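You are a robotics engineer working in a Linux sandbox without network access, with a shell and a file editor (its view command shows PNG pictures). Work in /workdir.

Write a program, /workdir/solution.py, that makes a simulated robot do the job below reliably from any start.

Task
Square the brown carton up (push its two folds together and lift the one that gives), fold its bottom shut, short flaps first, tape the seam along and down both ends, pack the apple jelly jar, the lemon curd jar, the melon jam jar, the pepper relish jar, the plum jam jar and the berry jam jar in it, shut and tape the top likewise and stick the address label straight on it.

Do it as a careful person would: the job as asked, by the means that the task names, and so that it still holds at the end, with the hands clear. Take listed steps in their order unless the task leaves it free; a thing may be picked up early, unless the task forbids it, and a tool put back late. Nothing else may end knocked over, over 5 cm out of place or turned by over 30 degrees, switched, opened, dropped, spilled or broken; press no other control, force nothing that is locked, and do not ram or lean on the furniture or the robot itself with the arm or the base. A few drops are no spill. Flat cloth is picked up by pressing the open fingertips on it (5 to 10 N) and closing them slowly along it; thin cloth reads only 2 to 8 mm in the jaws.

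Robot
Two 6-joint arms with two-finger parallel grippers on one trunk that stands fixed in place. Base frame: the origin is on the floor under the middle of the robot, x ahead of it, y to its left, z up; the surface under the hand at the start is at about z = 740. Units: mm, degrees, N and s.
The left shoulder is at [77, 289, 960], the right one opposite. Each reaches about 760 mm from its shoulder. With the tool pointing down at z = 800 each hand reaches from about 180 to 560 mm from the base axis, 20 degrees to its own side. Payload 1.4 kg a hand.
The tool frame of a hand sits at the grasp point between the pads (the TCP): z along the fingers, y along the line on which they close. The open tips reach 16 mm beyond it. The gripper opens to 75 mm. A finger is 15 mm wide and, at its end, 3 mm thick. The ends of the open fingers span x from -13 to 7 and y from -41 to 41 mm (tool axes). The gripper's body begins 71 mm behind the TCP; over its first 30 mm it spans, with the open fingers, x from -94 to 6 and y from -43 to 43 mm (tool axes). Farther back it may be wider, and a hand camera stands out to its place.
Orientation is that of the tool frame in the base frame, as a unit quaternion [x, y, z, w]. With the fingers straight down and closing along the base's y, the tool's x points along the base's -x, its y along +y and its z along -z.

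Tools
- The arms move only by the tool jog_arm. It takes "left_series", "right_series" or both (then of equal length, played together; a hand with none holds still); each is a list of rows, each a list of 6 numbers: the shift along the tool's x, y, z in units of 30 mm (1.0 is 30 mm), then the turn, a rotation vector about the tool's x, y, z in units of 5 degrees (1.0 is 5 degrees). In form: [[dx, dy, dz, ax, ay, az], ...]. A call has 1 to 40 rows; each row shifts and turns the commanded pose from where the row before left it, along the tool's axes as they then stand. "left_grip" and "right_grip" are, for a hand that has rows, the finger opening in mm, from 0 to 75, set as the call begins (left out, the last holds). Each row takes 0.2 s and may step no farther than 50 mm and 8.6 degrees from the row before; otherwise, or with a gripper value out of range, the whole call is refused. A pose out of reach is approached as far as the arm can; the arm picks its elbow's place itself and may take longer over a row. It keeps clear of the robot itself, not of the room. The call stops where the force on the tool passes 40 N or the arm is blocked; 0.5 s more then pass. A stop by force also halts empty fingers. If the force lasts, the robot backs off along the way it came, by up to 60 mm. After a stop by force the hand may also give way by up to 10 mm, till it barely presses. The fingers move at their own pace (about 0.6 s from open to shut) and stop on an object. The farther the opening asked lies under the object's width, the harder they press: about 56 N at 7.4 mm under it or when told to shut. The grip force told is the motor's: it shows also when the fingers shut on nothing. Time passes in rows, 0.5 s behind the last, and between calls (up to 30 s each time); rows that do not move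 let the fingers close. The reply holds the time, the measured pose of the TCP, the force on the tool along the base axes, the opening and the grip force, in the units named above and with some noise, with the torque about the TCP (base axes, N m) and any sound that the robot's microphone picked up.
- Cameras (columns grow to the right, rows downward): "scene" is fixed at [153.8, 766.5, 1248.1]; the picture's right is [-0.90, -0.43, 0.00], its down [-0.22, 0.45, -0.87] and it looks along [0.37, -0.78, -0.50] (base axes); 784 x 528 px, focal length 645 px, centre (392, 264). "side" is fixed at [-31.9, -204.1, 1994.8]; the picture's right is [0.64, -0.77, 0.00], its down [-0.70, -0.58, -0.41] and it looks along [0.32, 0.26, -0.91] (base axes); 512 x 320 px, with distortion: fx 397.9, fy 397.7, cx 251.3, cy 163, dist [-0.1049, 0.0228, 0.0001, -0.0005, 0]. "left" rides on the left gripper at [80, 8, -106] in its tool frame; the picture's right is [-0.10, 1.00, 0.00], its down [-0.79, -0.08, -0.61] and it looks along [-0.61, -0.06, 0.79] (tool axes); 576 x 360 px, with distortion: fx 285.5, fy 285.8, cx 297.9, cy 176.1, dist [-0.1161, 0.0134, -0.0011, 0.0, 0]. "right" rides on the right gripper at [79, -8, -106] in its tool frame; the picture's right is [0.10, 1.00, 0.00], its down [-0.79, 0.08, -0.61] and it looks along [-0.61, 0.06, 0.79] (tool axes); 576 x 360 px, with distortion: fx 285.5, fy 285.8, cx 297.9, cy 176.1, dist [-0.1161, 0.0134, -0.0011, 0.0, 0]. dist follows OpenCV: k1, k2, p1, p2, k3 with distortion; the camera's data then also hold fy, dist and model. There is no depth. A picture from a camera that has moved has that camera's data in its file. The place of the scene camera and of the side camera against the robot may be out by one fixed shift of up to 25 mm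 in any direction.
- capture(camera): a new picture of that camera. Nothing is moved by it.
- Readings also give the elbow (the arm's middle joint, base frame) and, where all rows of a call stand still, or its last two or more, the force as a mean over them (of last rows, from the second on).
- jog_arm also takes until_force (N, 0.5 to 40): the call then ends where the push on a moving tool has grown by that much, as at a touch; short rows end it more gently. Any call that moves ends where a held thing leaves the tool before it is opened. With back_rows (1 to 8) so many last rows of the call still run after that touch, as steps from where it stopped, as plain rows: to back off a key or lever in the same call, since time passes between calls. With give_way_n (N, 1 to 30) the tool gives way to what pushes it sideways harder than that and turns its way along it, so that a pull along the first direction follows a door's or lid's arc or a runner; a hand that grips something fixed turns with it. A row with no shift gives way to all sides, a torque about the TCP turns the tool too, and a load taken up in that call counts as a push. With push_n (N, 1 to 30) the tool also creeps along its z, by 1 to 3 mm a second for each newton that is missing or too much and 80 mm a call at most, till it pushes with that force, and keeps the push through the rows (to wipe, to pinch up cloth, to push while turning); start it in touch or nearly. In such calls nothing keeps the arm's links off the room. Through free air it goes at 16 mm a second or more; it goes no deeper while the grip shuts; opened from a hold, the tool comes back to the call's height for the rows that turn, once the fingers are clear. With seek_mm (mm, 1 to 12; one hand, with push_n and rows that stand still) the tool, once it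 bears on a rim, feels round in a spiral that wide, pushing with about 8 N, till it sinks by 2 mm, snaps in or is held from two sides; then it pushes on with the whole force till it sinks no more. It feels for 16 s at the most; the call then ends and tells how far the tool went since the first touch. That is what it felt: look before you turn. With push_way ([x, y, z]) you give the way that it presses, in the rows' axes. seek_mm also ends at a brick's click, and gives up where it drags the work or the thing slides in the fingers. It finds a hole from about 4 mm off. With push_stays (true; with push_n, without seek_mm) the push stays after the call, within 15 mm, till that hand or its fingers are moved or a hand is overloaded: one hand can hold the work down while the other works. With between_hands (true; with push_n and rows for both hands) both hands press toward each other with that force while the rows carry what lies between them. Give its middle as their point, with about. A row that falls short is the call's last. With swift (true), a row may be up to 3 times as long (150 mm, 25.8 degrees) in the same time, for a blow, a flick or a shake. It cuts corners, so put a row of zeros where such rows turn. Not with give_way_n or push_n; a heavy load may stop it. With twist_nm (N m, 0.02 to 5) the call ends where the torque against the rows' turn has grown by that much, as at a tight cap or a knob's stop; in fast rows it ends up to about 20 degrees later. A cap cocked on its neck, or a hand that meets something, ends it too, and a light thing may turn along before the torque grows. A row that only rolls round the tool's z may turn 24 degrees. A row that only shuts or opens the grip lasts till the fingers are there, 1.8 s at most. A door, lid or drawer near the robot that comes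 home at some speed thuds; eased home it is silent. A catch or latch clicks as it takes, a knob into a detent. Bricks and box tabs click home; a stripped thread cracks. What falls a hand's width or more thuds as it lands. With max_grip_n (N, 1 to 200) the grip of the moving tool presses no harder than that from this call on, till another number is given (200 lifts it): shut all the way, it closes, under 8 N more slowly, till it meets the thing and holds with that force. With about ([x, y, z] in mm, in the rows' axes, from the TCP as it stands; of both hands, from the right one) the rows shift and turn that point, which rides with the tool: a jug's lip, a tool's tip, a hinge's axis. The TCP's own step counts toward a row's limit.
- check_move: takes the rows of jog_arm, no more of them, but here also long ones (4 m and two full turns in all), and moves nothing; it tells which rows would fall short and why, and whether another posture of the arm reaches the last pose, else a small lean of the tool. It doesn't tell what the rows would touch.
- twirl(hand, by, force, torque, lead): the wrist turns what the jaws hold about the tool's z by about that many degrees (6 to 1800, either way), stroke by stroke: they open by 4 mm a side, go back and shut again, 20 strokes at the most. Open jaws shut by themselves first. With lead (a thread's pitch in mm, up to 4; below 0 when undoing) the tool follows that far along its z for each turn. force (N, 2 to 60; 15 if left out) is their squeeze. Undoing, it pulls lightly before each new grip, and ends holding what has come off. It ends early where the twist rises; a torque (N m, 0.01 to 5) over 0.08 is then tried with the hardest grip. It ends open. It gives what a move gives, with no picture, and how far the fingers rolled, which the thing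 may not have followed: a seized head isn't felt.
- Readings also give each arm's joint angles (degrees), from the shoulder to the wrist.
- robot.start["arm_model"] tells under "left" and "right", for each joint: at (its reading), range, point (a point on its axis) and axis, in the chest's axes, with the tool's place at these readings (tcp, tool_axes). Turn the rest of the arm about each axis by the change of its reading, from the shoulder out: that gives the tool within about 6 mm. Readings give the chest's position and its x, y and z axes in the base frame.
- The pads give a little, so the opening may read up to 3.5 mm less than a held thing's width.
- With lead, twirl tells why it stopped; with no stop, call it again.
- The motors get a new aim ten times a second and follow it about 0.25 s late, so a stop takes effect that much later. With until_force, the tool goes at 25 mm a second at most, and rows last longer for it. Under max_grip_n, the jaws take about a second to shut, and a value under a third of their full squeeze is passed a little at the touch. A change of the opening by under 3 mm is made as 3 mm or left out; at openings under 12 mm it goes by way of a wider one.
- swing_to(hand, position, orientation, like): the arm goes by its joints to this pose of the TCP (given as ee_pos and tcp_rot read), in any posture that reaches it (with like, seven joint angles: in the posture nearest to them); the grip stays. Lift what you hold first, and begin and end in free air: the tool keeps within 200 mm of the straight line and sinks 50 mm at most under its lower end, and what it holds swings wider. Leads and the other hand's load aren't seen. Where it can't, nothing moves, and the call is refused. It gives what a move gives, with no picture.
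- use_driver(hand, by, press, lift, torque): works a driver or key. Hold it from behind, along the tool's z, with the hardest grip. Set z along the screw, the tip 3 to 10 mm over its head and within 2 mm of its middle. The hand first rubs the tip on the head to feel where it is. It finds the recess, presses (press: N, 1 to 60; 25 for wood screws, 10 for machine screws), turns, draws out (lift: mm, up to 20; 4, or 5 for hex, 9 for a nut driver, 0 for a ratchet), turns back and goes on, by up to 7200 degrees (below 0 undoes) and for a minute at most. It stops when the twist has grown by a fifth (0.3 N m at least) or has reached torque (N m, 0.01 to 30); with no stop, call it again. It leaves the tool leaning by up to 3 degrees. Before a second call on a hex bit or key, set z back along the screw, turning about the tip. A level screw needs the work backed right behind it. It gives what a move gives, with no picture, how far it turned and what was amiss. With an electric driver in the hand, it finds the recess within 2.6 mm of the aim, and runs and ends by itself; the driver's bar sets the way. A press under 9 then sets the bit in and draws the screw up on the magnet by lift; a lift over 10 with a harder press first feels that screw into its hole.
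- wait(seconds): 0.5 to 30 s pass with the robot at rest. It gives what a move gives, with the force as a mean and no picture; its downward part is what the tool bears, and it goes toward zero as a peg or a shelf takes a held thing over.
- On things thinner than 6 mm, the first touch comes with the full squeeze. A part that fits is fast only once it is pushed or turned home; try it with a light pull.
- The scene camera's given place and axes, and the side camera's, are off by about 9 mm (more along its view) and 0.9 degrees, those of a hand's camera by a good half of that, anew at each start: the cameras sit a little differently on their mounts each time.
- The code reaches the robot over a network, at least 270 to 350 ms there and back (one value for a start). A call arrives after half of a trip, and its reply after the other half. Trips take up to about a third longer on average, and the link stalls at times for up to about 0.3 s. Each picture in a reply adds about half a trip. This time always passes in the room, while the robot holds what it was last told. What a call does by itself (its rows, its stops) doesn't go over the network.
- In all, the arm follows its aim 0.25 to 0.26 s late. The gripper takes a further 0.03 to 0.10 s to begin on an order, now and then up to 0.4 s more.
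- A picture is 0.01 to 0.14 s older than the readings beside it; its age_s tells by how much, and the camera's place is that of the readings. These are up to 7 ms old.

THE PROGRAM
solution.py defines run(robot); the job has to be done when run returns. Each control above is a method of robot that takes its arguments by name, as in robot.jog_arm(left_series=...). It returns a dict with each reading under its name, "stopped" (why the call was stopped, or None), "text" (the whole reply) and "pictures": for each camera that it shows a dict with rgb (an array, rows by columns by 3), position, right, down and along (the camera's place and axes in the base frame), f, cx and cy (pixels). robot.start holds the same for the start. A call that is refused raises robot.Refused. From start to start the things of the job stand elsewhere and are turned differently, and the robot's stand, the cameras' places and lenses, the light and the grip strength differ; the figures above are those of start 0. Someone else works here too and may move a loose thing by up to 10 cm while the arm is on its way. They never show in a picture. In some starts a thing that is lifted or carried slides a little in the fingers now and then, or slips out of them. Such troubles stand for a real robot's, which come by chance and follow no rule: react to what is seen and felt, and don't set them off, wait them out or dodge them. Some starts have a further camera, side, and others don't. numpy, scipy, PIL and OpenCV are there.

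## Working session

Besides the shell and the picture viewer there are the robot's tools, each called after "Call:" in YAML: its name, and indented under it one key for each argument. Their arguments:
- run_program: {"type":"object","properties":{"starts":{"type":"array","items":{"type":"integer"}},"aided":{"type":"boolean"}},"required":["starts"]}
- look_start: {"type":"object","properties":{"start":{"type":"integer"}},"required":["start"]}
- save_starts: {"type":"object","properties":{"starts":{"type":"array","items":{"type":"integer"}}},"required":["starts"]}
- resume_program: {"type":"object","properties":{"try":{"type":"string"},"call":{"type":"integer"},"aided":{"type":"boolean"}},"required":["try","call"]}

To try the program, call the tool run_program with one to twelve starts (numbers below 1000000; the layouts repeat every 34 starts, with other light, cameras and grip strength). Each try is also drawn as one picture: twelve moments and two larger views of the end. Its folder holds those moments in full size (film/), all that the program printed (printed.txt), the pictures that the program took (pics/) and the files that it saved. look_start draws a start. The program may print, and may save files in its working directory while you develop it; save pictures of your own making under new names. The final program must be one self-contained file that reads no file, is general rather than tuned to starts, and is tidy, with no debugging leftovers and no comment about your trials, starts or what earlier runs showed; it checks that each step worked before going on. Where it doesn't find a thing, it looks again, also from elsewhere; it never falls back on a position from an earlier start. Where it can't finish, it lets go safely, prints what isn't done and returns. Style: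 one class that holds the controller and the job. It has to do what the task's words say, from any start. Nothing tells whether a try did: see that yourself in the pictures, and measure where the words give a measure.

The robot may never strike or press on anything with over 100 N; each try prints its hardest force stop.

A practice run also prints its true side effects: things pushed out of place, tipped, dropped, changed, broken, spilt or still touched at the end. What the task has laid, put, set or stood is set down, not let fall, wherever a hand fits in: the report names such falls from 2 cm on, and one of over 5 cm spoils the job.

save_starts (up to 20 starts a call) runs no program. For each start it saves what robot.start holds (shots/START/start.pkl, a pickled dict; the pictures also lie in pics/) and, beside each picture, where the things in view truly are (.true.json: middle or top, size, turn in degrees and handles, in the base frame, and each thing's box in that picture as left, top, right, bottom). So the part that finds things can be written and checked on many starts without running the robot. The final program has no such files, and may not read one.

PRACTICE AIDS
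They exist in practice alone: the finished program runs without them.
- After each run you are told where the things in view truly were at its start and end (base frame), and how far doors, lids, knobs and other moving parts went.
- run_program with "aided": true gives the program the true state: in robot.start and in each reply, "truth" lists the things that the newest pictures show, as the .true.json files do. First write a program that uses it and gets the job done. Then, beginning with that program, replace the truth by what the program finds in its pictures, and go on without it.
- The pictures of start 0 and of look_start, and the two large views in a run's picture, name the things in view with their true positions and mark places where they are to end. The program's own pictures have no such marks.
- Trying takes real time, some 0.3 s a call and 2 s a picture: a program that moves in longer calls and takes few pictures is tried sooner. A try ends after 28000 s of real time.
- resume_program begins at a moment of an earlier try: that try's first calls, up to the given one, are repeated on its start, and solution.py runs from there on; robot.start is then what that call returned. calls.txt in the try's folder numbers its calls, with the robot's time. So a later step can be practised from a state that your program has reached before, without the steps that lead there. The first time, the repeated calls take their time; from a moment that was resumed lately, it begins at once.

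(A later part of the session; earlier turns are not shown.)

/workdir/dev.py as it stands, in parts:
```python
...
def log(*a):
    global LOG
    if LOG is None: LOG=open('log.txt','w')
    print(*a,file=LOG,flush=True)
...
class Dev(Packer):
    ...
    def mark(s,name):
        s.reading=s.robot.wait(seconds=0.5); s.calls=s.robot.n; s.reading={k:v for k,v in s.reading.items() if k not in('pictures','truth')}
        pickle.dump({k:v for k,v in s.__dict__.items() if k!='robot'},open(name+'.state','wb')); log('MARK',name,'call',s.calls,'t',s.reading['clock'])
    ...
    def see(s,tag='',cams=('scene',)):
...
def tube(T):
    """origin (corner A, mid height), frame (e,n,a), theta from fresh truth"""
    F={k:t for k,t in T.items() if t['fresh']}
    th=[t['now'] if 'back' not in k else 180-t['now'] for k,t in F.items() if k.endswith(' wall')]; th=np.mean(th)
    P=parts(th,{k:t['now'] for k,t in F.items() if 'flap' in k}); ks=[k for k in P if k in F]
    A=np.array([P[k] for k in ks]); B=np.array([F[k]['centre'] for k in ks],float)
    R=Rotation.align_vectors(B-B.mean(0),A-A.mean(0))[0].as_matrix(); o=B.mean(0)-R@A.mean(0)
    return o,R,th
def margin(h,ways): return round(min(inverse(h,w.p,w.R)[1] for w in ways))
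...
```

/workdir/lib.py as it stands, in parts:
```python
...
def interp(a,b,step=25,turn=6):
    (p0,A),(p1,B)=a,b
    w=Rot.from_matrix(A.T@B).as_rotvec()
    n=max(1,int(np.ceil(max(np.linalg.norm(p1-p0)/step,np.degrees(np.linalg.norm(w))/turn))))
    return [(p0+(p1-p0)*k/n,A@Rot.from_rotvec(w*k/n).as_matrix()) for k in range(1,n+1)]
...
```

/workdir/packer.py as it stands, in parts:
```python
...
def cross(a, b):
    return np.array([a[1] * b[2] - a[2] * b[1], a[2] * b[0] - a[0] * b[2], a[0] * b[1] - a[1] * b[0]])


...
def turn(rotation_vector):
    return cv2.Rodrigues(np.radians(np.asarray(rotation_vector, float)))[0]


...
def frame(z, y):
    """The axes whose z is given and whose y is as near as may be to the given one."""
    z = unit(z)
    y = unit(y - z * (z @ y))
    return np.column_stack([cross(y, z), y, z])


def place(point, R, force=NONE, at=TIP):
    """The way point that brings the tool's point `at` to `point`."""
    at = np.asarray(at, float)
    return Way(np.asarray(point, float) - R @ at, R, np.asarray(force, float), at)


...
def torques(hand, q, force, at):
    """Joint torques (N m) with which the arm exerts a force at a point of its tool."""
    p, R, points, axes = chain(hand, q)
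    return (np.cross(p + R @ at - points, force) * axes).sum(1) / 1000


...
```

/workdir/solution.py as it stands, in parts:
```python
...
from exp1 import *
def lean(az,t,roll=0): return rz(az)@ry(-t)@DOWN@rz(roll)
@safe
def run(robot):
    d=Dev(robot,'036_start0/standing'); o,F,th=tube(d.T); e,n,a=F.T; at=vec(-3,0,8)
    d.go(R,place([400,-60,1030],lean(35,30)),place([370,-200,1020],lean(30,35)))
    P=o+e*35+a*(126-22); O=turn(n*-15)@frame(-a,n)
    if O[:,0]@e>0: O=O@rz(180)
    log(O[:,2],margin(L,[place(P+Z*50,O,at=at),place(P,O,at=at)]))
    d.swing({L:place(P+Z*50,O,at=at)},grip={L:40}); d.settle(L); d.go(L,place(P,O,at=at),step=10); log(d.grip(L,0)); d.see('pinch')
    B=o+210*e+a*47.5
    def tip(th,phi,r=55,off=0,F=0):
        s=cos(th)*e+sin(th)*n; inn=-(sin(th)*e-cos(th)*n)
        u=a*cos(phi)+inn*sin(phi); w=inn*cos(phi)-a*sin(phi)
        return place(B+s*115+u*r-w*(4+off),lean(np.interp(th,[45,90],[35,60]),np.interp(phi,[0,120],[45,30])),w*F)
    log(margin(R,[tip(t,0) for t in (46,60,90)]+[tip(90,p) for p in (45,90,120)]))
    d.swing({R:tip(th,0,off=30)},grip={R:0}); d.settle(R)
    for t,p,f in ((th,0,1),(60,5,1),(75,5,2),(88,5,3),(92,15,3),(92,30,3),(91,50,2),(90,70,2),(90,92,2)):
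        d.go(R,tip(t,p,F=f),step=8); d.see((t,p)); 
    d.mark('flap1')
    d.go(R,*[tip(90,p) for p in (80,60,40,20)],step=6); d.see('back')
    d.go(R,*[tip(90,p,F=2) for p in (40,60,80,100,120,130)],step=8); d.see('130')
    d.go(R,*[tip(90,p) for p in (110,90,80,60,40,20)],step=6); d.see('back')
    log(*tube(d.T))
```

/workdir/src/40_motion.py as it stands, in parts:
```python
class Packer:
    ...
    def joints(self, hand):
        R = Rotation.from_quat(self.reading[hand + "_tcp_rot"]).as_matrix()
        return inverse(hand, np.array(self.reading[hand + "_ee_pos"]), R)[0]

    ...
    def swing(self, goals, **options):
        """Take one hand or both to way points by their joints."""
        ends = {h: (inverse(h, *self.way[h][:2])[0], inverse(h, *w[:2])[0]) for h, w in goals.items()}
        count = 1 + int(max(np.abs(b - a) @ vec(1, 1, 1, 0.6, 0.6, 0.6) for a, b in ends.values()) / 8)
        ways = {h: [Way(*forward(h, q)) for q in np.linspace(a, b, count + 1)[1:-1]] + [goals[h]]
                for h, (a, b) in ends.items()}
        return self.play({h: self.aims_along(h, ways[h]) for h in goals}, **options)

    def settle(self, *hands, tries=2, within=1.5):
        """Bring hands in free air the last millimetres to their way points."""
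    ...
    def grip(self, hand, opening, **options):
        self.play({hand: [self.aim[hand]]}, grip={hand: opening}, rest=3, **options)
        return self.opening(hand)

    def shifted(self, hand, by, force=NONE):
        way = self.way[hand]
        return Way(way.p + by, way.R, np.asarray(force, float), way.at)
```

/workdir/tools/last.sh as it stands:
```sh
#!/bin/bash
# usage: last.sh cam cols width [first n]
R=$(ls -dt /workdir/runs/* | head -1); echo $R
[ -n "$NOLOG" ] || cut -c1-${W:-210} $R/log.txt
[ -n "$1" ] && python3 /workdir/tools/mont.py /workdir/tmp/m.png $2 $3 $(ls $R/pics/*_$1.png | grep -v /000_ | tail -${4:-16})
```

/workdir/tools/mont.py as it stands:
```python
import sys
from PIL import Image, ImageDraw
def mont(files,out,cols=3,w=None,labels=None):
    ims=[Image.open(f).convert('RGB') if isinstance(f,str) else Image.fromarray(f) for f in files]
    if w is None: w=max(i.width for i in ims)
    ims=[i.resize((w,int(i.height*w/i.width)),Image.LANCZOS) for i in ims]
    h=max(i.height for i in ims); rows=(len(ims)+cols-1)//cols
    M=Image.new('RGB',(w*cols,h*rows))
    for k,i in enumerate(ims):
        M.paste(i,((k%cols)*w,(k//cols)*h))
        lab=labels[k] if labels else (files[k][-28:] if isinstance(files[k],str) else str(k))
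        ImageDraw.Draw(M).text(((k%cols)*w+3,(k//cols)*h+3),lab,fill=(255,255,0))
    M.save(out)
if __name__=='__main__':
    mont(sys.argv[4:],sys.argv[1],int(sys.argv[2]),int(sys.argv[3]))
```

Call:
resume_program:
  try: "036_start0"
  call: 104
  aided: true

```text
start 0: the program ran to its end; ended at 262 s after 35 calls; force stops 0; side effects: none; picture: runs/037_start0/film.png
truly, at the start (base frame, mm): brown carton middle [380.0, 230.0, 742.0], turned -90.0 degrees; apple jelly jar middle [265.0, -85.0, 761.0], turned -99.0 degrees; brown carton inside top [335.0, 230.0, 818.0], turned -90.0 degrees; lemon curd jar middle [234.0, -181.0, 761.0], turned -174.0 degrees; melon jam jar middle [347.0, -85.0, 761.0], turned -81.0 degrees; pepper relish jar middle [356.0, -225.0, 761.0], turned -9.0 degrees; plum jam jar middle [450.0, -66.0, 761.0], turned -143.0 degrees; berry jam jar middle [552.0, 11.0, 761.0], turned 52.0 degrees; address label middle [550.0, -160.0, 815.0], turned -90.0 degrees; brown carton back bottom flap middle [291.0, 80.0, 751.0], turned to 0.0 degrees (shut 90.0, open 0.0); brown carton back wall middle [380.0, 80.0, 751.0], turned to 178.0 degrees (shut 90.0, open 0.0); brown carton right bottom flap middle [295.0, 50.0, 744.0], turned to -0.0 degrees (shut 90.0, open 0.0); brown carton right wall middle [380.0, 50.0, 744.0], turned to 2.0 degrees (shut 90.0, open 0.0); brown carton front bottom flap middle [291.0, 230.0, 742.0], turned to 0.0 degrees (shut 90.0, open 0.0); brown carton back top flap middle [469.0, 80.0, 751.0], turned to 0.0 degrees (shut 90.0, open 0.0); brown carton left bottom flap middle [295.0, 260.0, 748.0], turned to 0.0 degrees (shut 90.0, open 0.0)
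truly, at the end (base frame, mm): brown carton middle [524.0, 130.0, 827.0], turned -98.0 degrees; apple jelly jar middle [265.0, -85.0, 761.0], turned -99.0 degrees; brown carton inside top [564.0, 93.0, 757.0], turned -98.0 degrees; lemon curd jar middle [234.0, -181.0, 761.0], turned -174.0 degrees; melon jam jar middle [355.0, -401.0, 761.0], turned -136.0 degrees; pepper relish jar middle [356.0, -225.0, 761.0], turned -9.0 degrees; plum jam jar middle [454.0, -405.0, 761.0], turned 171.0 degrees; berry jam jar middle [556.0, -376.0, 761.0], turned 9.0 degrees; address label middle [550.0, -159.0, 815.0], turned -90.0 degrees; brown carton right top flap middle [416.0, -26.0, 850.0], turned to 1.2 degrees (shut 90.0, open 0.0); brown carton right wall middle [500.0, -38.0, 851.0], turned to 39.2 degrees (shut 90.0, open 0.0); brown carton front top flap middle [436.0, 142.0, 826.0], turned to 1.3 degrees (shut 90.0, open 0.0); brown carton right bottom flap middle [585.0, -49.0, 850.0], turned to 0.8 degrees (shut 90.0, open 0.0); brown carton back top flap middle [416.0, -2.0, 785.0], turned to 0.7 degrees (shut 90.0, open 0.0); brown carton back wall middle [504.0, -15.0, 785.0], turned to 140.8 degrees (shut 90.0, open 0.0); brown carton back bottom flap middle [592.0, -26.0, 785.0], turned to 1.3 degrees (shut 90.0, open 0.0)
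truly, parts that move: brown carton back bottom flap turns from 90 (shut) to 0 (open) degrees: 0 at the start, -9.5 to 2 on the way, 1.3 at the end; brown carton back wall turns from 90 (shut) to 0 (open) degrees: 178 at the start, 77.1 to 178 on the way, 140.8 at the end; brown carton right bottom flap turns from 90 (shut) to 0 (open) degrees: -0 at the start, -0 to 0.8 on the way, 0.8 at the end; brown carton right wall turns from 90 (shut) to 0 (open) degrees: 2 at the start, 2 to 102.9 on the way, 39.2 at the end; brown carton front bottom flap turns from 90 (shut) to 0 (open) degrees: 0 at the start, -0.1 to 0.1 on the way, -0.1 at the end; brown carton back top flap turns from 90 (shut) to 0 (open) degrees: 0 at the start, 0 to 0.7 on the way, 0.7 at the end; brown carton left bottom flap turns from 90 (shut) to 0 (open) degrees: 0 at the start, 0 to 0 on the way, 0 at the end; brown carton left wall turns from 90 (shut) to 0 (open) degrees: 2 at the start, 2 to 102.9 on the way, 45.5 at the end
```

```bash
cd /workdir; W=200 tools/last.sh scene 4 390 12
```

```text
/workdir/runs/037_start0
resumed 036_start0/standing drift [array([0.1, 0.1, 0.1]), array([ 0. , -0.1, -0.2])]
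[ 0.  -0.3 -1. ] 7
0.0
T pinch root=[371.0, 84.0, 866.0] yaw=-102.0 tilt=90 bbf=1 fbf=0 ftf=1 lbf=0 lw=46 rbf=-0 rw=46
24
T (np.float64(46.099999999999994), 0) root=[383.0, 80.0, 866.0] yaw=-93.0 tilt=90 bbf=1 bw=134 fbf=0 lbf=0 lw=46 rbf=0 rw=46
T (60, 5) root=[408.0, 84.0, 884.0] yaw=-95.0 tilt=100 bbf=1 bw=134 fbf=0 lbf=0 lw=46 rbf=1 rw=46
T (75, 5) root=[440.0, 89.0, 899.0] yaw=-99.0 tilt=112 bbf=1 bw=134 fbf=0 ftf=1 rbf=1 rtf=1 rw=46
T (88, 5) root=[553.0, 82.0, 857.0] yaw=-122.0 tilt=155 btf=1 bw=135 fbf=-0 ftf=1 rbf=1 rtf=1 rw=45
T (92, 15) root=[524.0, 130.0, 827.0] yaw=-98.0 tilt=156 btf=1 bw=141 ftf=1 ltf=1 rbf=1 rtf=1 rw=39
T (92, 30) root=[524.0, 130.0, 827.0] yaw=-98.0 tilt=156 btf=1 bw=141 ftf=1 ltf=1 rbf=1 rtf=1 rw=39
T (91, 50) root=[524.0, 130.0, 827.0] yaw=-98.0 tilt=156 bbf=1 btf=1 bw=141 ftf=1 rbf=1 rtf=1 rw=39
T (90, 70) root=[524.0, 130.0, 827.0] yaw=-98.0 tilt=156 bbf=1 btf=1 bw=141 ftf=1 rbf=1 rtf=1 rw=39
T (90, 92) root=[524.0, 130.0, 827.0] yaw=-98.0 tilt=156 bbf=1 btf=1 bw=141 ftf=1 rbf=1 rtf=1 rw=39
MARK flap1 call 133 t 246.5
T back root=[524.0, 130.0, 827.0] yaw=-98.0 tilt=156 bbf=1 btf=1 bw=141 ftf=1 rbf=1 rtf=1 rw=39
T 130 root=[524.0, 130.0, 827.0] yaw=-98.0 tilt=156 bbf=1 btf=1 bw=141 ftf=1 rbf=1 rtf=1 rw=39
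T back root=[524.0, 130.0, 827.0] yaw=-98.0 tilt=156 bbf=1 btf=1 bw=141 ftf=1 rbf=1 rtf=1 rw=39
[537.2 224.2 783.8] [[-0.1 -0.1  1. ]
 [-0.9 -0.4 -0.1]
 [ 0.4 -0.9 -0. ]] 39.199999999999996
```

```bash
cd /workdir; python tools/mont.py tmp/m.png 2 700 $(ls runs/037_start0/pics/*_scene.png | grep -v /000_ | head -4); ls runs/037_start0/pics | head; tail -32 runs/037_start0/calls.txt | cut -c1-150 | head -12
```

```text
142_scene.json
142_scene.png
147_scene.json
147_scene.png
149_scene.json
149_scene.png
151_scene.json
151_scene.png
153_scene.json
153_scene.png
108 213.8 s jog_arm
109 216.1 s jog_arm
110 218.0 s jog_arm
111 218.4 s capture
112 221.0 s jog_arm
113 222.5 s jog_arm
114 224.1 s jog_arm
115 225.9 s jog_arm
116 226.3 s capture
117 228.6 s jog_arm
118 229.0 s capture
119 231.1 s jog_arm
```

View /workdir/tmp/m.png

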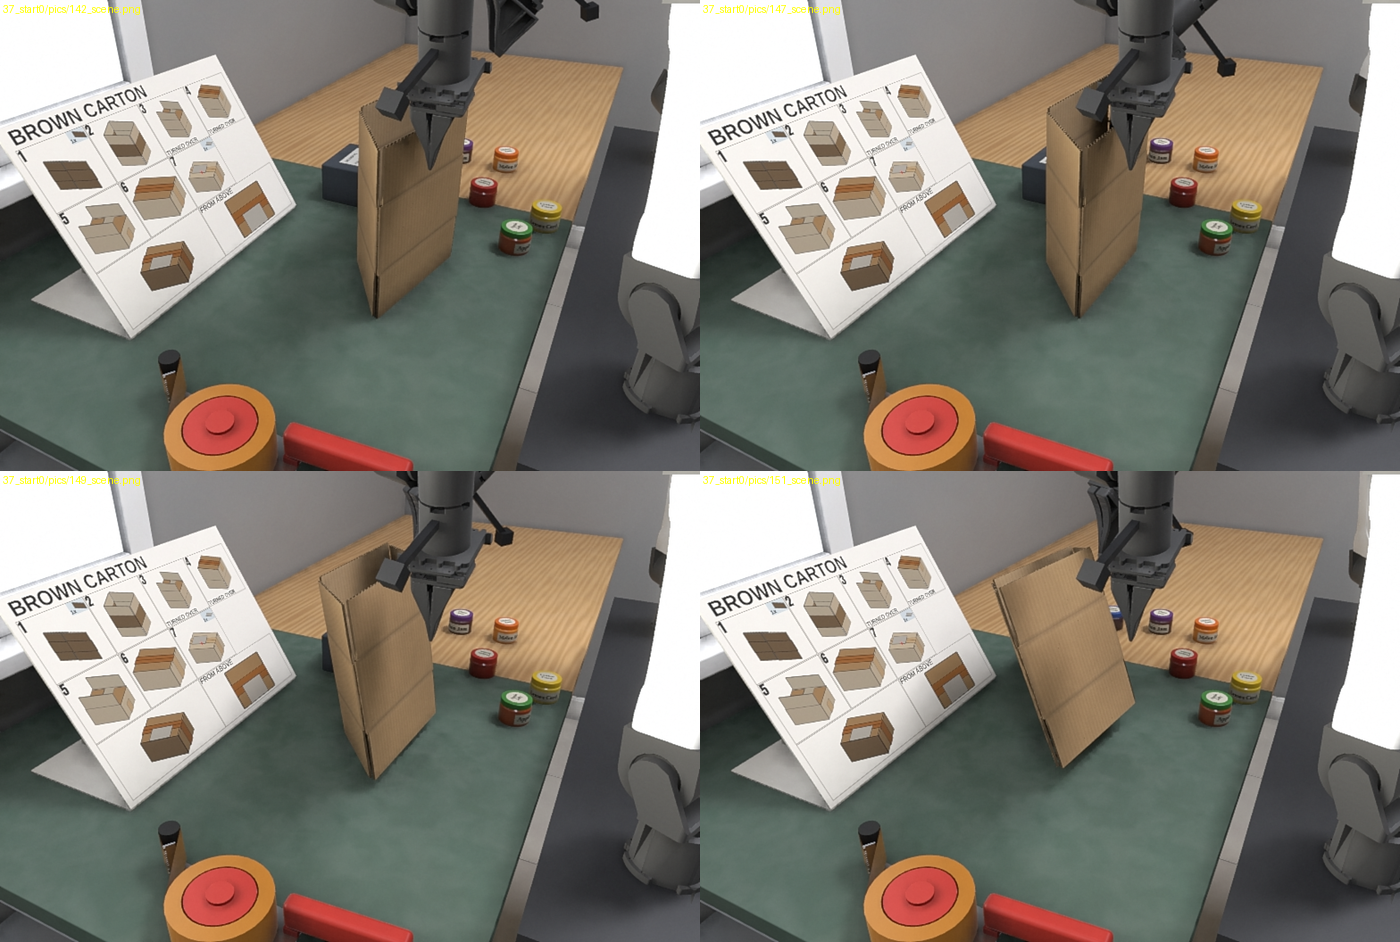

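```bash
cd /workdir; python - <<'E'
s=open('solution.py').read()
s=s.replace("    d.swing({L:place(P+Z*50,O,at=at)},grip={L:40}); d.settle(L);","    d.swing({L:place(P+Z*60+[-20,130,0],O,at=at)},grip={L:40}); d.go(L,place(P+Z*50,O,at=at),exact=True);")
s=s.replace("def lean(az,t,roll=0): return rz(az)@ry(-t)@DOWN@rz(roll)\n","")
open('solution.py','w').write(s)
open('exp1.py','a').write("def lean(az,t,roll=0): return rz(az)@ry(-t)@DOWN@rz(roll)\n")
E
```

```text
(no output)
```

Call:
resume_program:
  try: "036_start0"
  call: 104
  aided: true

```text
start 0: the program ran to its end; ended at 265 s after 36 calls; force stops 0; side effects: parcel right bottom is still touched; parcel front bottom is still touched; picture: runs/038_start0/film.png
truly, at the start (base frame, mm): brown carton middle [380.0, 230.0, 742.0], turned -90.0 degrees; apple jelly jar middle [265.0, -85.0, 761.0], turned -99.0 degrees; brown carton inside top [335.0, 230.0, 818.0], turned -90.0 degrees; lemon curd jar middle [234.0, -181.0, 761.0], turned -174.0 degrees; melon jam jar middle [347.0, -85.0, 761.0], turned -81.0 degrees; pepper relish jar middle [356.0, -225.0, 761.0], turned -9.0 degrees; plum jam jar middle [450.0, -66.0, 761.0], turned -143.0 degrees; berry jam jar middle [552.0, 11.0, 761.0], turned 52.0 degrees; address label middle [550.0, -160.0, 815.0], turned -90.0 degrees; brown carton back bottom flap middle [291.0, 80.0, 751.0], turned to 0.0 degrees (shut 90.0, open 0.0); brown carton back wall middle [380.0, 80.0, 751.0], turned to 178.0 degrees (shut 90.0, open 0.0); brown carton right bottom flap middle [295.0, 50.0, 744.0], turned to -0.0 degrees (shut 90.0, open 0.0); brown carton right wall middle [380.0, 50.0, 744.0], turned to 2.0 degrees (shut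 90.0, open 0.0); brown carton front bottom flap middle [291.0, 230.0, 742.0], turned to 0.0 degrees (shut 90.0, open 0.0); brown carton back top flap middle [469.0, 80.0, 751.0], turned to 0.0 degrees (shut 90.0, open 0.0); brown carton left bottom flap middle [295.0, 260.0, 748.0], turned to 0.0 degrees (shut 90.0, open 0.0)
truly, at the end (base frame, mm): brown carton middle [339.0, 89.0, 867.0], turned -89.0 degrees; apple jelly jar middle [265.0, -85.0, 761.0], turned -99.0 degrees; brown carton inside top [416.0, 90.0, 911.0], turned -89.0 degrees; lemon curd jar middle [234.0, -181.0, 761.0], turned -174.0 degrees; melon jam jar middle [355.0, -401.0, 761.0], turned -136.0 degrees; pepper relish jar middle [356.0, -225.0, 761.0], turned -9.0 degrees; plum jam jar middle [454.0, -405.0, 761.0], turned 171.0 degrees; berry jam jar middle [556.0, -376.0, 761.0], turned 9.0 degrees; address label middle [550.0, -159.0, 815.0], turned -90.0 degrees; brown carton right bottom flap middle [417.0, -6.0, 952.0], turned to 1.9 degrees (shut 90.0, open 0.0); brown carton front bottom flap middle [339.0, 89.0, 956.0], turned to -0.5 degrees (shut 90.0, open 0.0); brown carton left bottom flap middle [414.0, 207.0, 951.0], turned to 0.0 degrees (shut 90.0, open 0.0); brown carton right wall middle [417.0, -7.0, 867.0], turned to 97.0 degrees (shut 90.0, open 0.0); brown carton back bottom flap middle [492.0, 110.0, 956.0], turned to -0.9 degrees (shut 90.0, open 0.0); brown carton left wall middle [414.0, 206.0, 867.0], turned to 97.0 degrees (shut 90.0, open 0.0); brown carton back wall middle [492.0, 110.0, 867.0], turned to 83.0 degrees (shut 90.0, open 0.0)
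truly, parts that move: brown carton back bottom flap turns from 90 (shut) to 0 (open) degrees: 0 at the start, -0.9 to 1.1 on the way, -0.9 at the end; brown carton back wall turns from 90 (shut) to 0 (open) degrees: 178 at the start, 68 to 178 on the way, 83 at the end; brown carton right bottom flap turns from 90 (shut) to 0 (open) degrees: -0 at the start, -0 to 10 on the way, 1.9 at the end; brown carton right wall turns from 90 (shut) to 0 (open) degrees: 2 at the start, 2 to 112.8 on the way, 97 at the end; brown carton front bottom flap turns from 90 (shut) to 0 (open) degrees: 0 at the start, -1.6 to 0.4 on the way, -0.5 at the end; brown carton back top flap turns from 90 (shut) to 0 (open) degrees: 0 at the start, 0 to 0 on the way, 0 at the end; brown carton left bottom flap turns from 90 (shut) to 0 (open) degrees: 0 at the start, 0 to 0 on the way, 0 at the end; brown carton left wall turns from 90 (shut) to 0 (open) degrees: 46.1 at the start, 45.1 to 112.8 on the way, 97 at the end
```

```bash
cd /workdir; W=200 tools/last.sh scene 4 390 13
```

```text
/workdir/runs/038_start0
resumed 036_start0/standing drift [array([0.1, 0.1, 0.1]), array([ 0. , -0.1, -0.2])]
[ 0.  -0.3 -1. ] 7
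   UNREACH left [ 327.4  293.4 1037. ] [  2.4  -3.   91.3  88.5  75.1 -84.9] -1
2.6
T pinch root=[343.0, 88.0, 866.0] yaw=-89.0 tilt=89 bbf=1 fbf=-0 ftf=1 lbf=0 ltf=-0 lw=46 rbf=-0
24
T (np.float64(46.099999999999994), 0) root=[343.0, 88.0, 866.0] yaw=-89.0 tilt=89 bbf=1 bw=128 fbf=-0 lbf=0 lw=52 rbf=0 rw=52
T (60, 5) root=[343.0, 88.0, 866.0] yaw=-89.0 tilt=89 bbf=1 bw=114 fbf=-0 lbf=0 lw=66 rbf=1 rw=66
T (75, 5) root=[343.0, 88.0, 866.0] yaw=-89.0 tilt=90 bbf=1 bw=99 fbf=-0 lbf=0 lw=81 rbf=3 rw=81
T (88, 5) root=[343.0, 88.0, 866.0] yaw=-89.0 tilt=90 bbf=1 bw=87 fbf=-0 lbf=0 lw=93 rbf=5 rw=93
T (92, 15) root=[343.0, 89.0, 866.0] yaw=-89.0 tilt=90 bbf=1 bw=79 fbf=-0 lbf=0 lw=101 rbf=6 rw=101
T (92, 30) root=[342.0, 89.0, 866.0] yaw=-89.0 tilt=90 bbf=1 bw=73 fbf=-1 lbf=0 lw=107 rbf=6 rw=107
T (91, 50) root=[342.0, 89.0, 866.0] yaw=-89.0 tilt=90 bbf=1 bw=71 fbf=-1 lbf=0 lw=109 rbf=6 rw=109
T (90, 70) root=[343.0, 89.0, 866.0] yaw=-89.0 tilt=90 bbf=1 bw=69 fbf=-1 lbf=0 lw=111 rbf=9 rw=111
T (90, 92) root=[343.0, 89.0, 867.0] yaw=-89.0 tilt=90 bbf=1 bw=68 fbf=-2 lbf=0 lw=112 rbf=10 rw=112
MARK flap1 call 134 t 249.1
T back root=[342.0, 89.0, 867.0] yaw=-89.0 tilt=89 bbf=1 bw=83 fbf=0 lbf=0 lw=97 rbf=2 rw=97
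T 130 root=[343.0, 90.0, 867.0] yaw=-89.0 tilt=90 bbf=-1 fbf=-2 lbf=0 lw=113 rbf=9 rtf=1 rw=113
T back root=[339.0, 89.0, 867.0] yaw=-89.0 tilt=90 bbf=-1 bw=83 fbf=-0 lbf=0 lw=97 rbf=2 rw=97
[339.7 194.3 866.6] [[ 0.  1. -0.]
 [-1.  0.  0.]
 [ 0.  0.  1.]] 97.0
```

```bash
cd /workdir; cat > solution.py <<'E'
import sys; sys.path.insert(0,'/workdir')
from exp1 import *
def force(d,h):
    "force at the tool point from the servo lag"
    q=d.joints(h); tau=(d.aim[h]-q-FRICTION*d.sense[h])/GIVE; at=d.way[h].at
    J=np.array([torques(h,q,f,at) for f in np.eye(3)]).T; W=GIVE/FRICTION
    return np.linalg.lstsq(J*W[:,None],tau*W,rcond=None)[0]
@safe
def run(robot):
    d=Dev(robot,'036_start0/standing'); o,F,th=tube(d.T); e,n,a=F.T; at=vec(-3,0,8)
    d.go(R,place([400,-60,1030],lean(35,30)),place([370,-200,1020],lean(30,35)))
    P=o+e*35+a*(126-22); O=turn(n*-15)@frame(-a,n)
    if O[:,0]@e>0: O=O@rz(180)
    d.swing({L:place(P+Z*55+[0,90,0],O,at=at)},grip={L:40}); d.go(L,place(P+Z*50,O,at=at),exact=True); d.go(L,place(P,O,at=at),step=10); log(d.grip(L,0)); d.see('pinch'); d.mark('pinch')
    o,F,th=tube(d.T); e,n,a=F.T
    B=o+210*e+a*47.5
    def tip(th,phi,r=62,off=0,F=0):
        s=cos(th)*e+sin(th)*n; inn=-(sin(th)*e-cos(th)*n)
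        u=a*cos(phi)+inn*sin(phi); w=inn*cos(phi)-a*sin(phi)
        return place(B+s*np.interp(phi,[30,80],[50,75])+u*r-w*(9+off),lean(np.interp(th,[45,90],[45,65]),np.interp(phi,[0,120],[45,25])),w*F,at=(-3,0,13))
    log(margin(R,[tip(t,0) for t in (46,60,90)]+[tip(90,p) for p in (45,90,120)]))
    d.swing({R:tip(th,0,off=30)},grip={R:0}); d.settle(R)
    for t,p,f in ((th,0,1),(60,3,2),(75,7,3),(86,12,4),(90,20,4),(90,30,4),(90,50,4),(90,70,4),(90,90,4)):
        d.go(R,tip(t,p,F=f),step=6); d.see((t,p)); log('      F',force(d,R))
    d.mark('flap1')
    d.go(R,*[tip(90,p) for p in (80,60,40,20)],step=6); d.see('back')
    d.go(R,*[tip(90,p,F=4) for p in (40,60,80,100,120,130)],step=8); d.see('130'); log('      F',force(d,R))
    d.go(R,*[tip(90,p) for p in (110,90,80,60,40,20)],step=6); d.see('back')
    log(*tube(d.T))
E
sed -n '/^def force/,/lstsq/p' solution.py >> exp1.py
```

```text
(no output)
```

Call:
resume_program:
  try: "036_start0"
  call: 104
  aided: true

```text
start 0: the program ran to its end; ended at 267 s after 37 calls; force stops 0; side effects: parcel front bottom is still touched; picture: runs/039_start0/film.png
truly, at the start (base frame, mm): brown carton middle [380.0, 230.0, 742.0], turned -90.0 degrees; apple jelly jar middle [265.0, -85.0, 761.0], turned -99.0 degrees; brown carton inside top [335.0, 230.0, 818.0], turned -90.0 degrees; lemon curd jar middle [234.0, -181.0, 761.0], turned -174.0 degrees; melon jam jar middle [347.0, -85.0, 761.0], turned -81.0 degrees; pepper relish jar middle [356.0, -225.0, 761.0], turned -9.0 degrees; plum jam jar middle [450.0, -66.0, 761.0], turned -143.0 degrees; berry jam jar middle [552.0, 11.0, 761.0], turned 52.0 degrees; address label middle [550.0, -160.0, 815.0], turned -90.0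 degrees; brown carton back bottom flap middle [291.0, 80.0, 751.0], turned to 0.0 degrees (shut 90.0, open 0.0); brown carton back wall middle [380.0, 80.0, 751.0], turned to 178.0 degrees (shut 90.0, open 0.0); brown carton right bottom flap middle [295.0, 50.0, 744.0], turned to -0.0 degrees (shut 90.0, open 0.0); brown carton right wall middle [380.0, 50.0, 744.0], turned to 2.0 degrees (shut 90.0, open 0.0); brown carton front bottom flap middle [291.0, 230.0, 742.0], turned to 0.0 degrees (shut 90.0, open 0.0); brown carton back top flap middle [469.0, 80.0, 751.0], turned to 0.0 degrees (shut 90.0, open 0.0); brown carton left bottom flap middle [295.0, 260.0, 748.0], turned to 0.0 degrees (shut 90.0, open 0.0)
truly, at the end (base frame, mm): brown carton middle [351.0, 91.0, 866.0], turned -87.0 degrees; apple jelly jar middle [265.0, -85.0, 761.0], turned -99.0 degrees; brown carton inside top [428.0, 94.0, 911.0], turned -87.0 degrees; lemon curd jar middle [234.0, -181.0, 761.0], turned -174.0 degrees; melon jam jar middle [355.0, -401.0, 761.0], turned -136.0 degrees; pepper relish jar middle [356.0, -225.0, 761.0], turned -9.0 degrees; plum jam jar middle [454.0, -405.0, 761.0], turned 171.0 degrees; berry jam jar middle [556.0, -376.0, 761.0], turned 9.0 degrees; address label middle [550.0, -159.0, 815.0], turned -90.0 degrees; brown carton front bottom flap middle [350.0, 91.0, 955.0], turned to -2.2 degrees (shut 90.0, open 0.0); brown carton right bottom flap middle [433.0, 17.0, 931.0], turned to 63.1 degrees (shut 90.0, open 0.0); brown carton left bottom flap middle [424.0, 196.0, 951.0], turned to 0.0 degrees (shut 90.0, open 0.0); brown carton right wall middle [433.0, -17.0, 866.0], turned to 86.4 degrees (shut 90.0, open 0.0); brown carton left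 wall middle [424.0, 196.0, 867.0], turned to 86.4 degrees (shut 90.0, open 0.0); brown carton back bottom flap middle [506.0, 88.0, 955.0], turned to -1.6 degrees (shut 90.0, open 0.0); brown carton back wall middle [505.0, 88.0, 867.0], turned to 93.6 degrees (shut 90.0, open 0.0)
truly, parts that move: brown carton back bottom flap turns from 90 (shut) to 0 (open) degrees: 0 at the start, -9.1 to 1.3 on the way, -1.6 at the end; brown carton back wall turns from 90 (shut) to 0 (open) degrees: 178 at the start, 92.6 to 178 on the way, 93.6 at the end; brown carton right bottom flap turns from 90 (shut) to 0 (open) degrees: -0 at the start, -0 to 84.7 on the way, 63.1 at the end; brown carton right wall turns from 90 (shut) to 0 (open) degrees: 2 at the start, 2 to 87.4 on the way, 86.4 at the end; brown carton front bottom flap turns from 90 (shut) to 0 (open) degrees: 0 at the start, -3.9 to 0 on the way, -2.2 at the end; brown carton back top flap turns from 90 (shut) to 0 (open) degrees: 0 at the start, 0 to 0 on the way, 0 at the end; brown carton left bottom flap turns from 90 (shut) to 0 (open) degrees: 0 at the start, 0 to 0 on the way, 0 at the end; brown carton left wall turns from 90 (shut) to 0 (open) degrees: 46.1 at the start, 44.6 to 87.4 on the way, 86.4 at the end
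```

```bash
cd /workdir; W=200 tools/last.sh scene 4 390 12
```

```text
/workdir/runs/039_start0
resumed 036_start0/standing drift [array([0.1, 0.1, 0.1]), array([ 0. , -0.1, -0.2])]
2.6
T pinch root=[344.0, 88.0, 866.0] yaw=-89.0 tilt=89 bbf=1 fbf=-0 ftf=1 lbf=0 ltf=-0 lw=46 rbf=-0
MARK pinch call 113 t 222.4
24
T (np.float64(45.8), 0) root=[344.0, 88.0, 866.0] yaw=-89.0 tilt=90 bbf=1 bw=130 fbf=-0 lbf=0 lw=50 rbf=0 rw=50
      F [-0.2 -0.3  0.8]
T (60, 3) root=[346.0, 88.0, 867.0] yaw=-88.0 tilt=90 bbf=-1 bw=124 fbf=-1 lbf=0 lw=56 rbf=5 rw=56
      F [0.2 0.7 0.9]
T (75, 7) root=[347.0, 89.0, 867.0] yaw=-88.0 tilt=90 bbf=-2 bw=113 fbf=-1 lbf=0 lw=67 rbf=10 rw=67
      F [0.4 2.1 0.3]
T (86, 12) root=[349.0, 92.0, 867.0] yaw=-87.0 tilt=90 bbf=-2 bw=106 fbf=-2 lbf=0 lw=74 rbf=15 rw=74
      F [ 0.6  3.4 -0.2]
T (90, 20) root=[349.0, 92.0, 867.0] yaw=-87.0 tilt=90 bbf=-3 bw=105 fbf=-2 lbf=0 lw=75 rbf=22 rw=75
      F [ 0.9  3.9 -1.9]
T (90, 30) root=[349.0, 92.0, 867.0] yaw=-87.0 tilt=90 bbf=-5 bw=104 fbf=-2 lbf=0 lw=76 rbf=28 rw=76
      F [ 0.9  4.  -2.7]
T (90, 50) root=[350.0, 92.0, 867.0] yaw=-87.0 tilt=90 bbf=-8 bw=101 fbf=-2 lbf=0 lw=79 rbf=44 rw=79
      F [ 1.7  3.1 -4. ]
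T (90, 70) root=[356.0, 93.0, 867.0] yaw=-87.0 tilt=90 bbf=-9 bw=99 fbf=-3 lbf=0 lw=81 rbf=56 rw=81
      F [ 3.4  3.3 -7.2]
T (90, 90) root=[360.0, 92.0, 867.0] yaw=-87.0 tilt=90 bbf=-3 bw=93 fbf=-4 lbf=0 lw=87 rbf=78 rw=87
      F [ 3.2  0.4 -6.6]
MARK flap1 call 135 t 250.7
T back root=[352.0, 91.0, 867.0] yaw=-87.0 tilt=90 bbf=-2 bw=95 fbf=-2 lbf=0 lw=85 rbf=49 rw=85
T 130 root=[358.0, 91.0, 867.0] yaw=-87.0 tilt=90 bbf=-2 bw=93 fbf=-3 lbf=0 lw=87 rbf=85 rw=87
      F [  5.4  -0.5 -14. ]
T back root=[351.0, 91.0, 866.0] yaw=-87.0 tilt=90 bbf=-2 bw=94 fbf=-2 lbf=0 lw=86 rbf=63 rw=86
[349.  196.2 866.2] [[ 0.  1. -0.]
 [-1.  0. -0.]
 [-0.  0.  1.]] 86.40000000000002
```

```bash
cd /workdir; python - <<'E'
import cv2,glob,numpy as np
fs=sorted(glob.glob('runs/039_start0/pics/*_scene.png'))[-6:]
ims=[cv2.resize(cv2.imread(f)[0:300,300:650],None,fx=1.5,fy=1.5,interpolation=cv2.INTER_CUBIC) for f in fs]
cv2.imwrite('tmp/m.png',np.vstack([np.hstack(ims[:3]),np.hstack(ims[3:])]))
E
```

```text
(no output)
```

View /workdir/tmp/m.png

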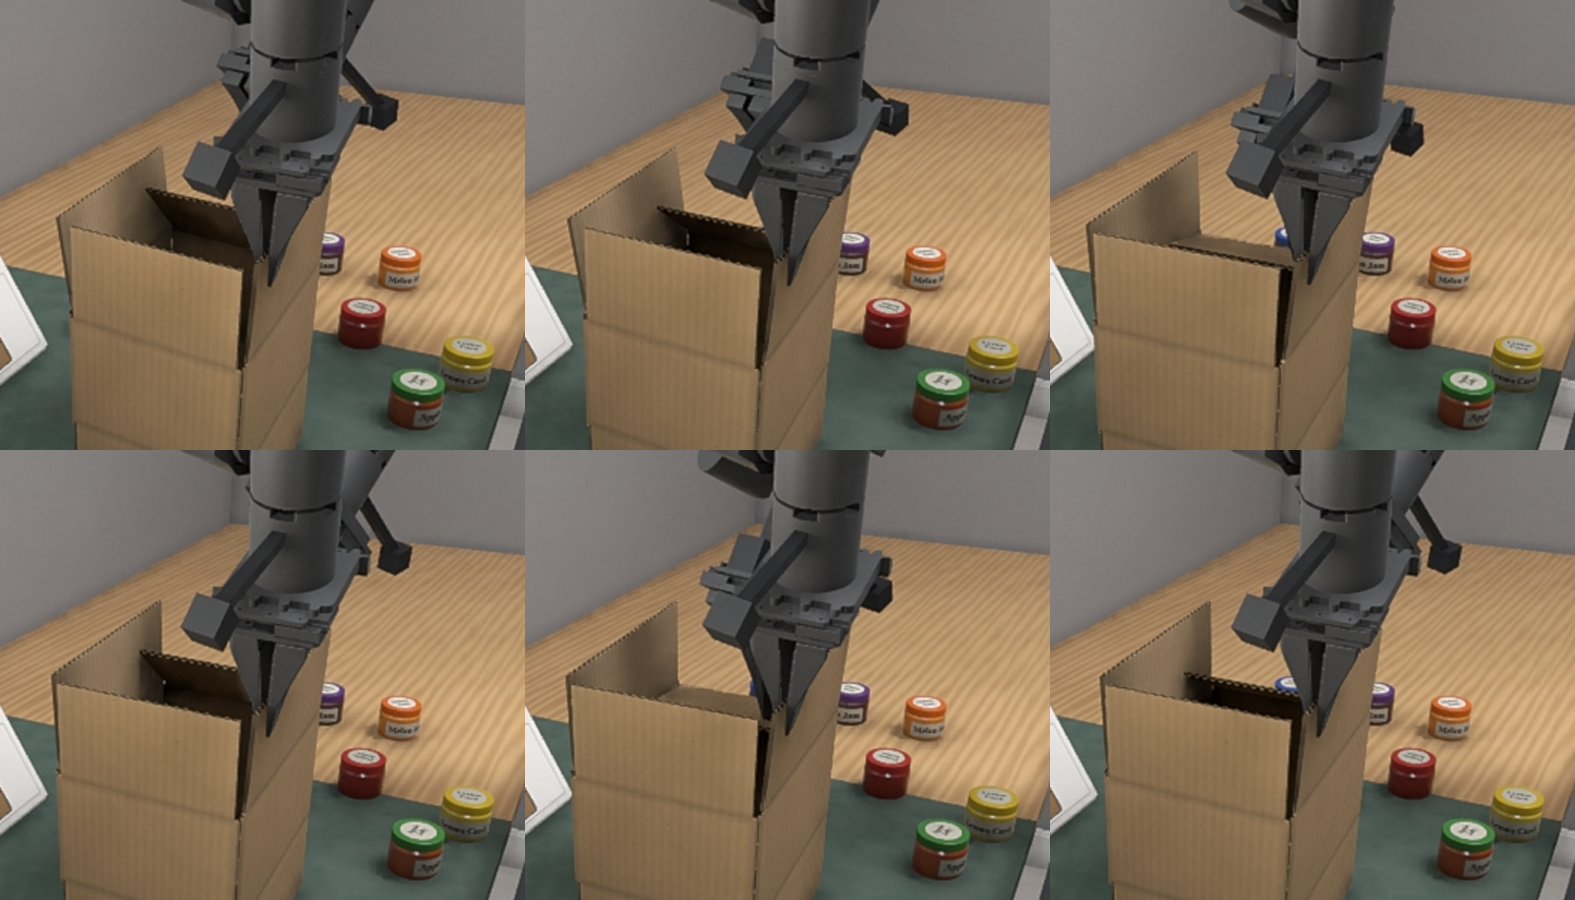

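```bash
cd /workdir
cat >> exp1.py <<'E'
def aimed(az,t,x):
    "tool z tilted t toward az, tool x as near as may be to x"
    z=rz(az)@ry(-t)@(-Z); return frame(z,cross(z,x))
def boxof(d):
    o,F,th=tube(d.T); e,n,a=F.T; s=cos(th)*e+sin(th)*n
    return o+105*e+75*s,e,n,a
CORE=vec(-3,0,13)
def flapway(c,out,a,half,h,phi,O,r=62,side=NONE,F=0,off=0):
    "tip on the outer face of the flap hinged at c+out*half+a*h"
    u=a*cos(phi)-out*sin(phi); w=-out*cos(phi)-a*sin(phi)
    return place(c+out*half+a*h+side+u*r-w*(9+off),O,w*F,at=CORE)
E
cat > solution.py <<'E'
import sys; sys.path.insert(0,'/workdir')
from exp1 import *
@safe
def run(robot):
    d=Dev(robot,'039_start0/flap1'); at=vec(-3,0,8)
    d.grip(L,40); d.go(L,d.shifted(L,[0,15,50]),place([340,260,1030],lean(0,20))); d.see('free'); c,e,n,a=boxof(d)
    def tip(h,p,**k):
        out=-e*SIDE[h]
        return flapway(c,out,a,105,47.5,p,aimed(-SIDE[h]*70,np.interp(p,[0,90],[45,18]),out),**k)
    log(margin(R,[tip(R,p) for p in (80,100,130)]),margin(L,[tip(L,p) for p in (0,40,80,100,130)]))
    for p in (85,100,115,130):
        d.go(R,tip(R,p,F=4),step=6); d.see(p); log('      F',force(d,R))
    d.go(R,*[tip(R,p) for p in (110,90,70,50,30)],step=6); d.see('back'); c,e,n,a=boxof(d)
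    P=c-75*n+e*70+a*(126-22); O=turn(n*20)@frame(-a,n)
    if O[:,0]@e<0: O=O@rz(180)
    log(margin(R,[place(P+Z*50,O,at=at),place(P,O,at=at)]))
    d.go(R,d.shifted(R,[0,-30,50])); d.swing({R:place(P+Z*50+e*15,O,at=at)},grip={R:40}); d.settle(R); d.go(R,place(P,O,at=at),step=10); log(d.grip(R,0)); d.see('pinch'); d.mark('pinchR')
    c,e,n,a=boxof(d)
    d.swing({L:tip(L,0,off=35)},grip={L:0}); d.settle(L)
    for p in (0,10,20,30,50,70,90,110,130):
        d.go(L,tip(L,p,F=min(4,p/5)),step=6); d.see(p); log('      F',force(d,L))
    d.go(L,*[tip(L,p) for p in (110,90,70,50,30)],step=6); d.see('back'); d.mark('shorts')
E
```

```text
(no output)
```

Call:
resume_program:
  try: "039_start0"
  call: 135
  aided: true

```text
start 0: the program ran to its end; ended at 313 s after 38 calls; force stops 0; side effects: parcel left bottom is still touched; picture: runs/040_start0/film.png
truly, at the start (base frame, mm): brown carton middle [380.0, 230.0, 742.0], turned -90.0 degrees; apple jelly jar middle [265.0, -85.0, 761.0], turned -99.0 degrees; brown carton inside top [335.0, 230.0, 818.0], turned -90.0 degrees; lemon curd jar middle [234.0, -181.0, 761.0], turned -174.0 degrees; melon jam jar middle [347.0, -85.0, 761.0], turned -81.0 degrees; pepper relish jar middle [356.0, -225.0, 761.0], turned -9.0 degrees; plum jam jar middle [450.0, -66.0, 761.0], turned -143.0 degrees; berry jam jar middle [552.0, 11.0, 761.0], turned 52.0 degrees; address label middle [550.0, -160.0, 815.0], turned -90.0 degrees; brown carton back bottom flap middle [291.0, 80.0, 751.0], turned to 0.0 degrees (shut 90.0, open 0.0); brown carton back wall middle [380.0, 80.0, 751.0], turned to 178.0 degrees (shut 90.0, open 0.0); brown carton right bottom flap middle [295.0, 50.0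, 744.0], turned to -0.0 degrees (shut 90.0, open 0.0); brown carton right wall middle [380.0, 50.0, 744.0], turned to 2.0 degrees (shut 90.0, open 0.0); brown carton front bottom flap middle [291.0, 230.0, 742.0], turned to 0.0 degrees (shut 90.0, open 0.0); brown carton back top flap middle [469.0, 80.0, 751.0], turned to 0.0 degrees (shut 90.0, open 0.0); brown carton left bottom flap middle [295.0, 260.0, 748.0], turned to 0.0 degrees (shut 90.0, open 0.0)
truly, at the end (base frame, mm): brown carton middle [369.0, 12.0, 866.0], turned -89.0 degrees; apple jelly jar middle [265.0, -85.0, 761.0], turned -99.0 degrees; brown carton inside top [446.0, 13.0, 911.0], turned -89.0 degrees; lemon curd jar middle [234.0, -181.0, 761.0], turned -174.0 degrees; melon jam jar middle [355.0, -401.0, 761.0], turned -136.0 degrees; pepper relish jar middle [356.0, -225.0, 761.0], turned -9.0 degrees; plum jam jar middle [454.0, -405.0, 761.0], turned 171.0 degrees; berry jam jar middle [556.0, -376.0, 761.0], turned 9.0 degrees; address label middle [550.0, -159.0, 815.0], turned -90.0 degrees; brown carton left bottom flap middle [444.0, 107.0, 951.0], turned to 10.6 degrees (shut 90.0, open 0.0); brown carton front bottom flap middle [369.0, 12.0, 955.0], turned to -0.9 degrees (shut 90.0, open 0.0); brown carton right bottom flap middle [449.0, -71.0, 939.0], turned to 48.5 degrees (shut 90.0, open 0.0); brown carton left wall middle [444.0, 114.0, 866.0], turned to 85.4 degrees (shut 90.0, open 0.0); brown carton back bottom flap middle [524.0, 3.0, 955.0], turned to -1.5 degrees (shut 90.0, open 0.0); brown carton right wall middle [448.0, -100.0, 866.0], turned to 85.4 degrees (shut 90.0, open 0.0); brown carton back wall middle [523.0, 3.0, 866.0], turned to 94.6 degrees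 (shut 90.0, open 0.0)
truly, parts that move: brown carton back bottom flap turns from 90 (shut) to 0 (open) degrees: 0 at the start, -9.1 to 1.3 on the way, -1.5 at the end; brown carton back wall turns from 90 (shut) to 0 (open) degrees: 178 at the start, 92.6 to 178 on the way, 94.6 at the end; brown carton right bottom flap turns from 90 (shut) to 0 (open) degrees: -0 at the start, -0 to 84.7 on the way, 48.5 at the end; brown carton right wall turns from 90 (shut) to 0 (open) degrees: 2 at the start, 2 to 87.4 on the way, 85.4 at the end; brown carton front bottom flap turns from 90 (shut) to 0 (open) degrees: 0 at the start, -3.9 to 0.7 on the way, -0.9 at the end; brown carton back top flap turns from 90 (shut) to 0 (open) degrees: 0 at the start, 0 to 0 on the way, 0 at the end; brown carton left bottom flap turns from 90 (shut) to 0 (open) degrees: 0 at the start, 0 to 10.8 on the way, 10.6 at the end; brown carton left wall turns from 90 (shut) to 0 (open) degrees: 46.1 at the start, 44.6 to 87.1 on the way, 85.4 at the end
```

```bash
cd /workdir; W=200 tools/last.sh scene 4 390 17
```

```text
/workdir/runs/040_start0
resumed 039_start0/flap1 drift [array([0.1, 0. , 0. ]), array([ 0. , -0.1,  0. ])]
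T free root=[367.0, 89.0, 866.0] yaw=-85.0 tilt=90 bbf=-3 bw=93 fbf=-3 ftf=-2 lbf=0 rbf=80 rw=87
10 30
T 85 root=[397.0, 86.0, 866.0] yaw=-81.0 tilt=90 bbf=-2 bw=93 fbf=-2 lbf=0 lw=87 rbf=80 rw=87
      F [ 0.9 -0.3 -4. ]
T 100 root=[399.0, 86.0, 866.0] yaw=-82.0 tilt=90 bbf=-2 bw=93 fbf=-1 ftf=-2 lbf=0 rbf=85 rw=87
      F [ 1.3 -0.6 -7. ]
T 115 root=[399.0, 84.0, 867.0] yaw=-82.0 tilt=90 bbf=-2 bw=93 fbf=-2 ftf=-2 lbf=0 rbf=84 rw=87
      F [  2.3  -0.4 -10.9]
T 130 root=[401.0, 78.0, 872.0] yaw=-82.0 tilt=90 bbf=-2 bw=93 fbf=-1 lbf=0 rbf=83 rtf=1 rw=87
      F [  3.2   0.1 -15. ]
T back root=[398.0, 86.0, 866.0] yaw=-82.0 tilt=90 bbf=-2 bw=93 fbf=1 lbf=0 rbf=66 rtf=1 rw=87
-16
   UNREACH right [ 430.6   -9.5 1031.2] [ 36.1  45.2  27.1  91.7  71.2 -57.6] -3
   UNREACH right [ 413.1   -5.1 1018.9] [ 38.2  53.7  13.4 103.1  72.6 -56.3] -14
0.0
T pinch root=[377.0, 83.0, 866.0] yaw=-94.0 tilt=90 bbf=-2 bw=93 fbf=-1 lbf=0 rbf=66 rtf=1 rw=87
MARK pinchR call 156 t 289.1
T 0 root=[376.0, 80.0, 866.0] yaw=-93.0 tilt=90 bbf=-2 bw=93 fbf=-1 lbf=0 lw=87 rbf=66 rw=87
      F [-0.2 -0.2  0. ]
T 10 root=[372.0, 56.0, 866.0] yaw=-91.0 tilt=90 bbf=-2 bw=93 fbf=-1 lbf=0 lw=87 rbf=65 rw=87
      F [-0.3  0.2  0.4]
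T 20 root=[369.0, 35.0, 866.0] yaw=-90.0 tilt=90 bbf=-2 bw=94 fbf=-1 lbf=0 lw=86 rbf=65 rw=86
      F [-0.2 -0.1 -0.2]
T 30 root=[368.0, 25.0, 866.0] yaw=-89.0 tilt=90 bbf=-2 bw=94 fbf=-1 lbf=0 lw=86 rbf=65 rw=86
      F [ 0.4 -0.4 -1.1]
T 50 root=[369.0, 11.0, 866.0] yaw=-89.0 tilt=90 bbf=-2 bw=94 fbf=-1 lbf=2 lw=86 rbf=65 rw=86
      F [ 0.3 -0.5 -2.1]
T 70 root=[369.0, 11.0, 866.0] yaw=-89.0 tilt=90 bbf=-2 bw=94 fbf=-1 lbf=6 lw=86 rbf=48 rw=86
      F [ 2.  -2.1 -8.7]
   !! 172  ['left hand out of reach, approached as far as the arm can: row 3 (row 3: the arm would meet the other arm; short by 4.0 mm and 1.0 degrees)']
T ABORT root=[369.0, 12.0, 866.0] yaw=-89.0 tilt=90 bbf=-2 bw=95 fbf=-1 lbf=11 lw=85 rbf=48 rw=85
```

```bash
cd /workdir; cat > solution.py <<'E'
import sys; sys.path.insert(0,'/workdir')
from exp1 import *
@safe
def run(robot):
    d=Dev(robot,'039_start0/pinch'); at=vec(-3,0,8)
    d.go(R,place([330,-260,1020],lean(20,35)))
    d.go(L,d.shifted(L,[0,0,8]),d.shifted(L,[-15,-65,8]),d.shifted(L,[-15,-65,0]),step=8); d.see('moved'); d.mark('pinch')
    o,F,th=tube(d.T); e,n,a=F.T
    B=o+210*e+a*47.5
    def tip(th,phi,r=62,off=0,F=0,G=0):
        s=cos(th)*e+sin(th)*n; inn=-(sin(th)*e-cos(th)*n)
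        u=a*cos(phi)+inn*sin(phi); w=inn*cos(phi)-a*sin(phi)
        return place(B+s*80+u*r-w*(9+off),aimed(np.interp(th,[45,90],[45,70]),np.interp(phi,[0,90],[45,25]),-inn),w*F+inn*G,at=CORE)
    log(margin(R,[tip(t,0) for t in (46,60,90)]+[tip(90,p) for p in (45,90,120)]))
    d.swing({R:tip(th,0,off=30)},grip={R:0}); d.settle(R)
    for t,p,f,g in ((th,0,1,0),(60,3,2,0),(75,7,3,0),(86,10,3,0),(90,20,4,0),(90,30,4,0),(90,50,4,0.5),(90,70,4,1),(90,85,4,2),(90,100,4,2),(90,115,4,1),(90,130,4,0)):
        d.go(R,tip(t,p,F=f,G=g),step=6); d.see((t,p)); log('      F',force(d,R))
    d.go(R,*[tip(90,p) for p in (110,90,70,50,30)],step=6); d.see('back'); d.mark('flap1')
E
```

```text
(no output)
```

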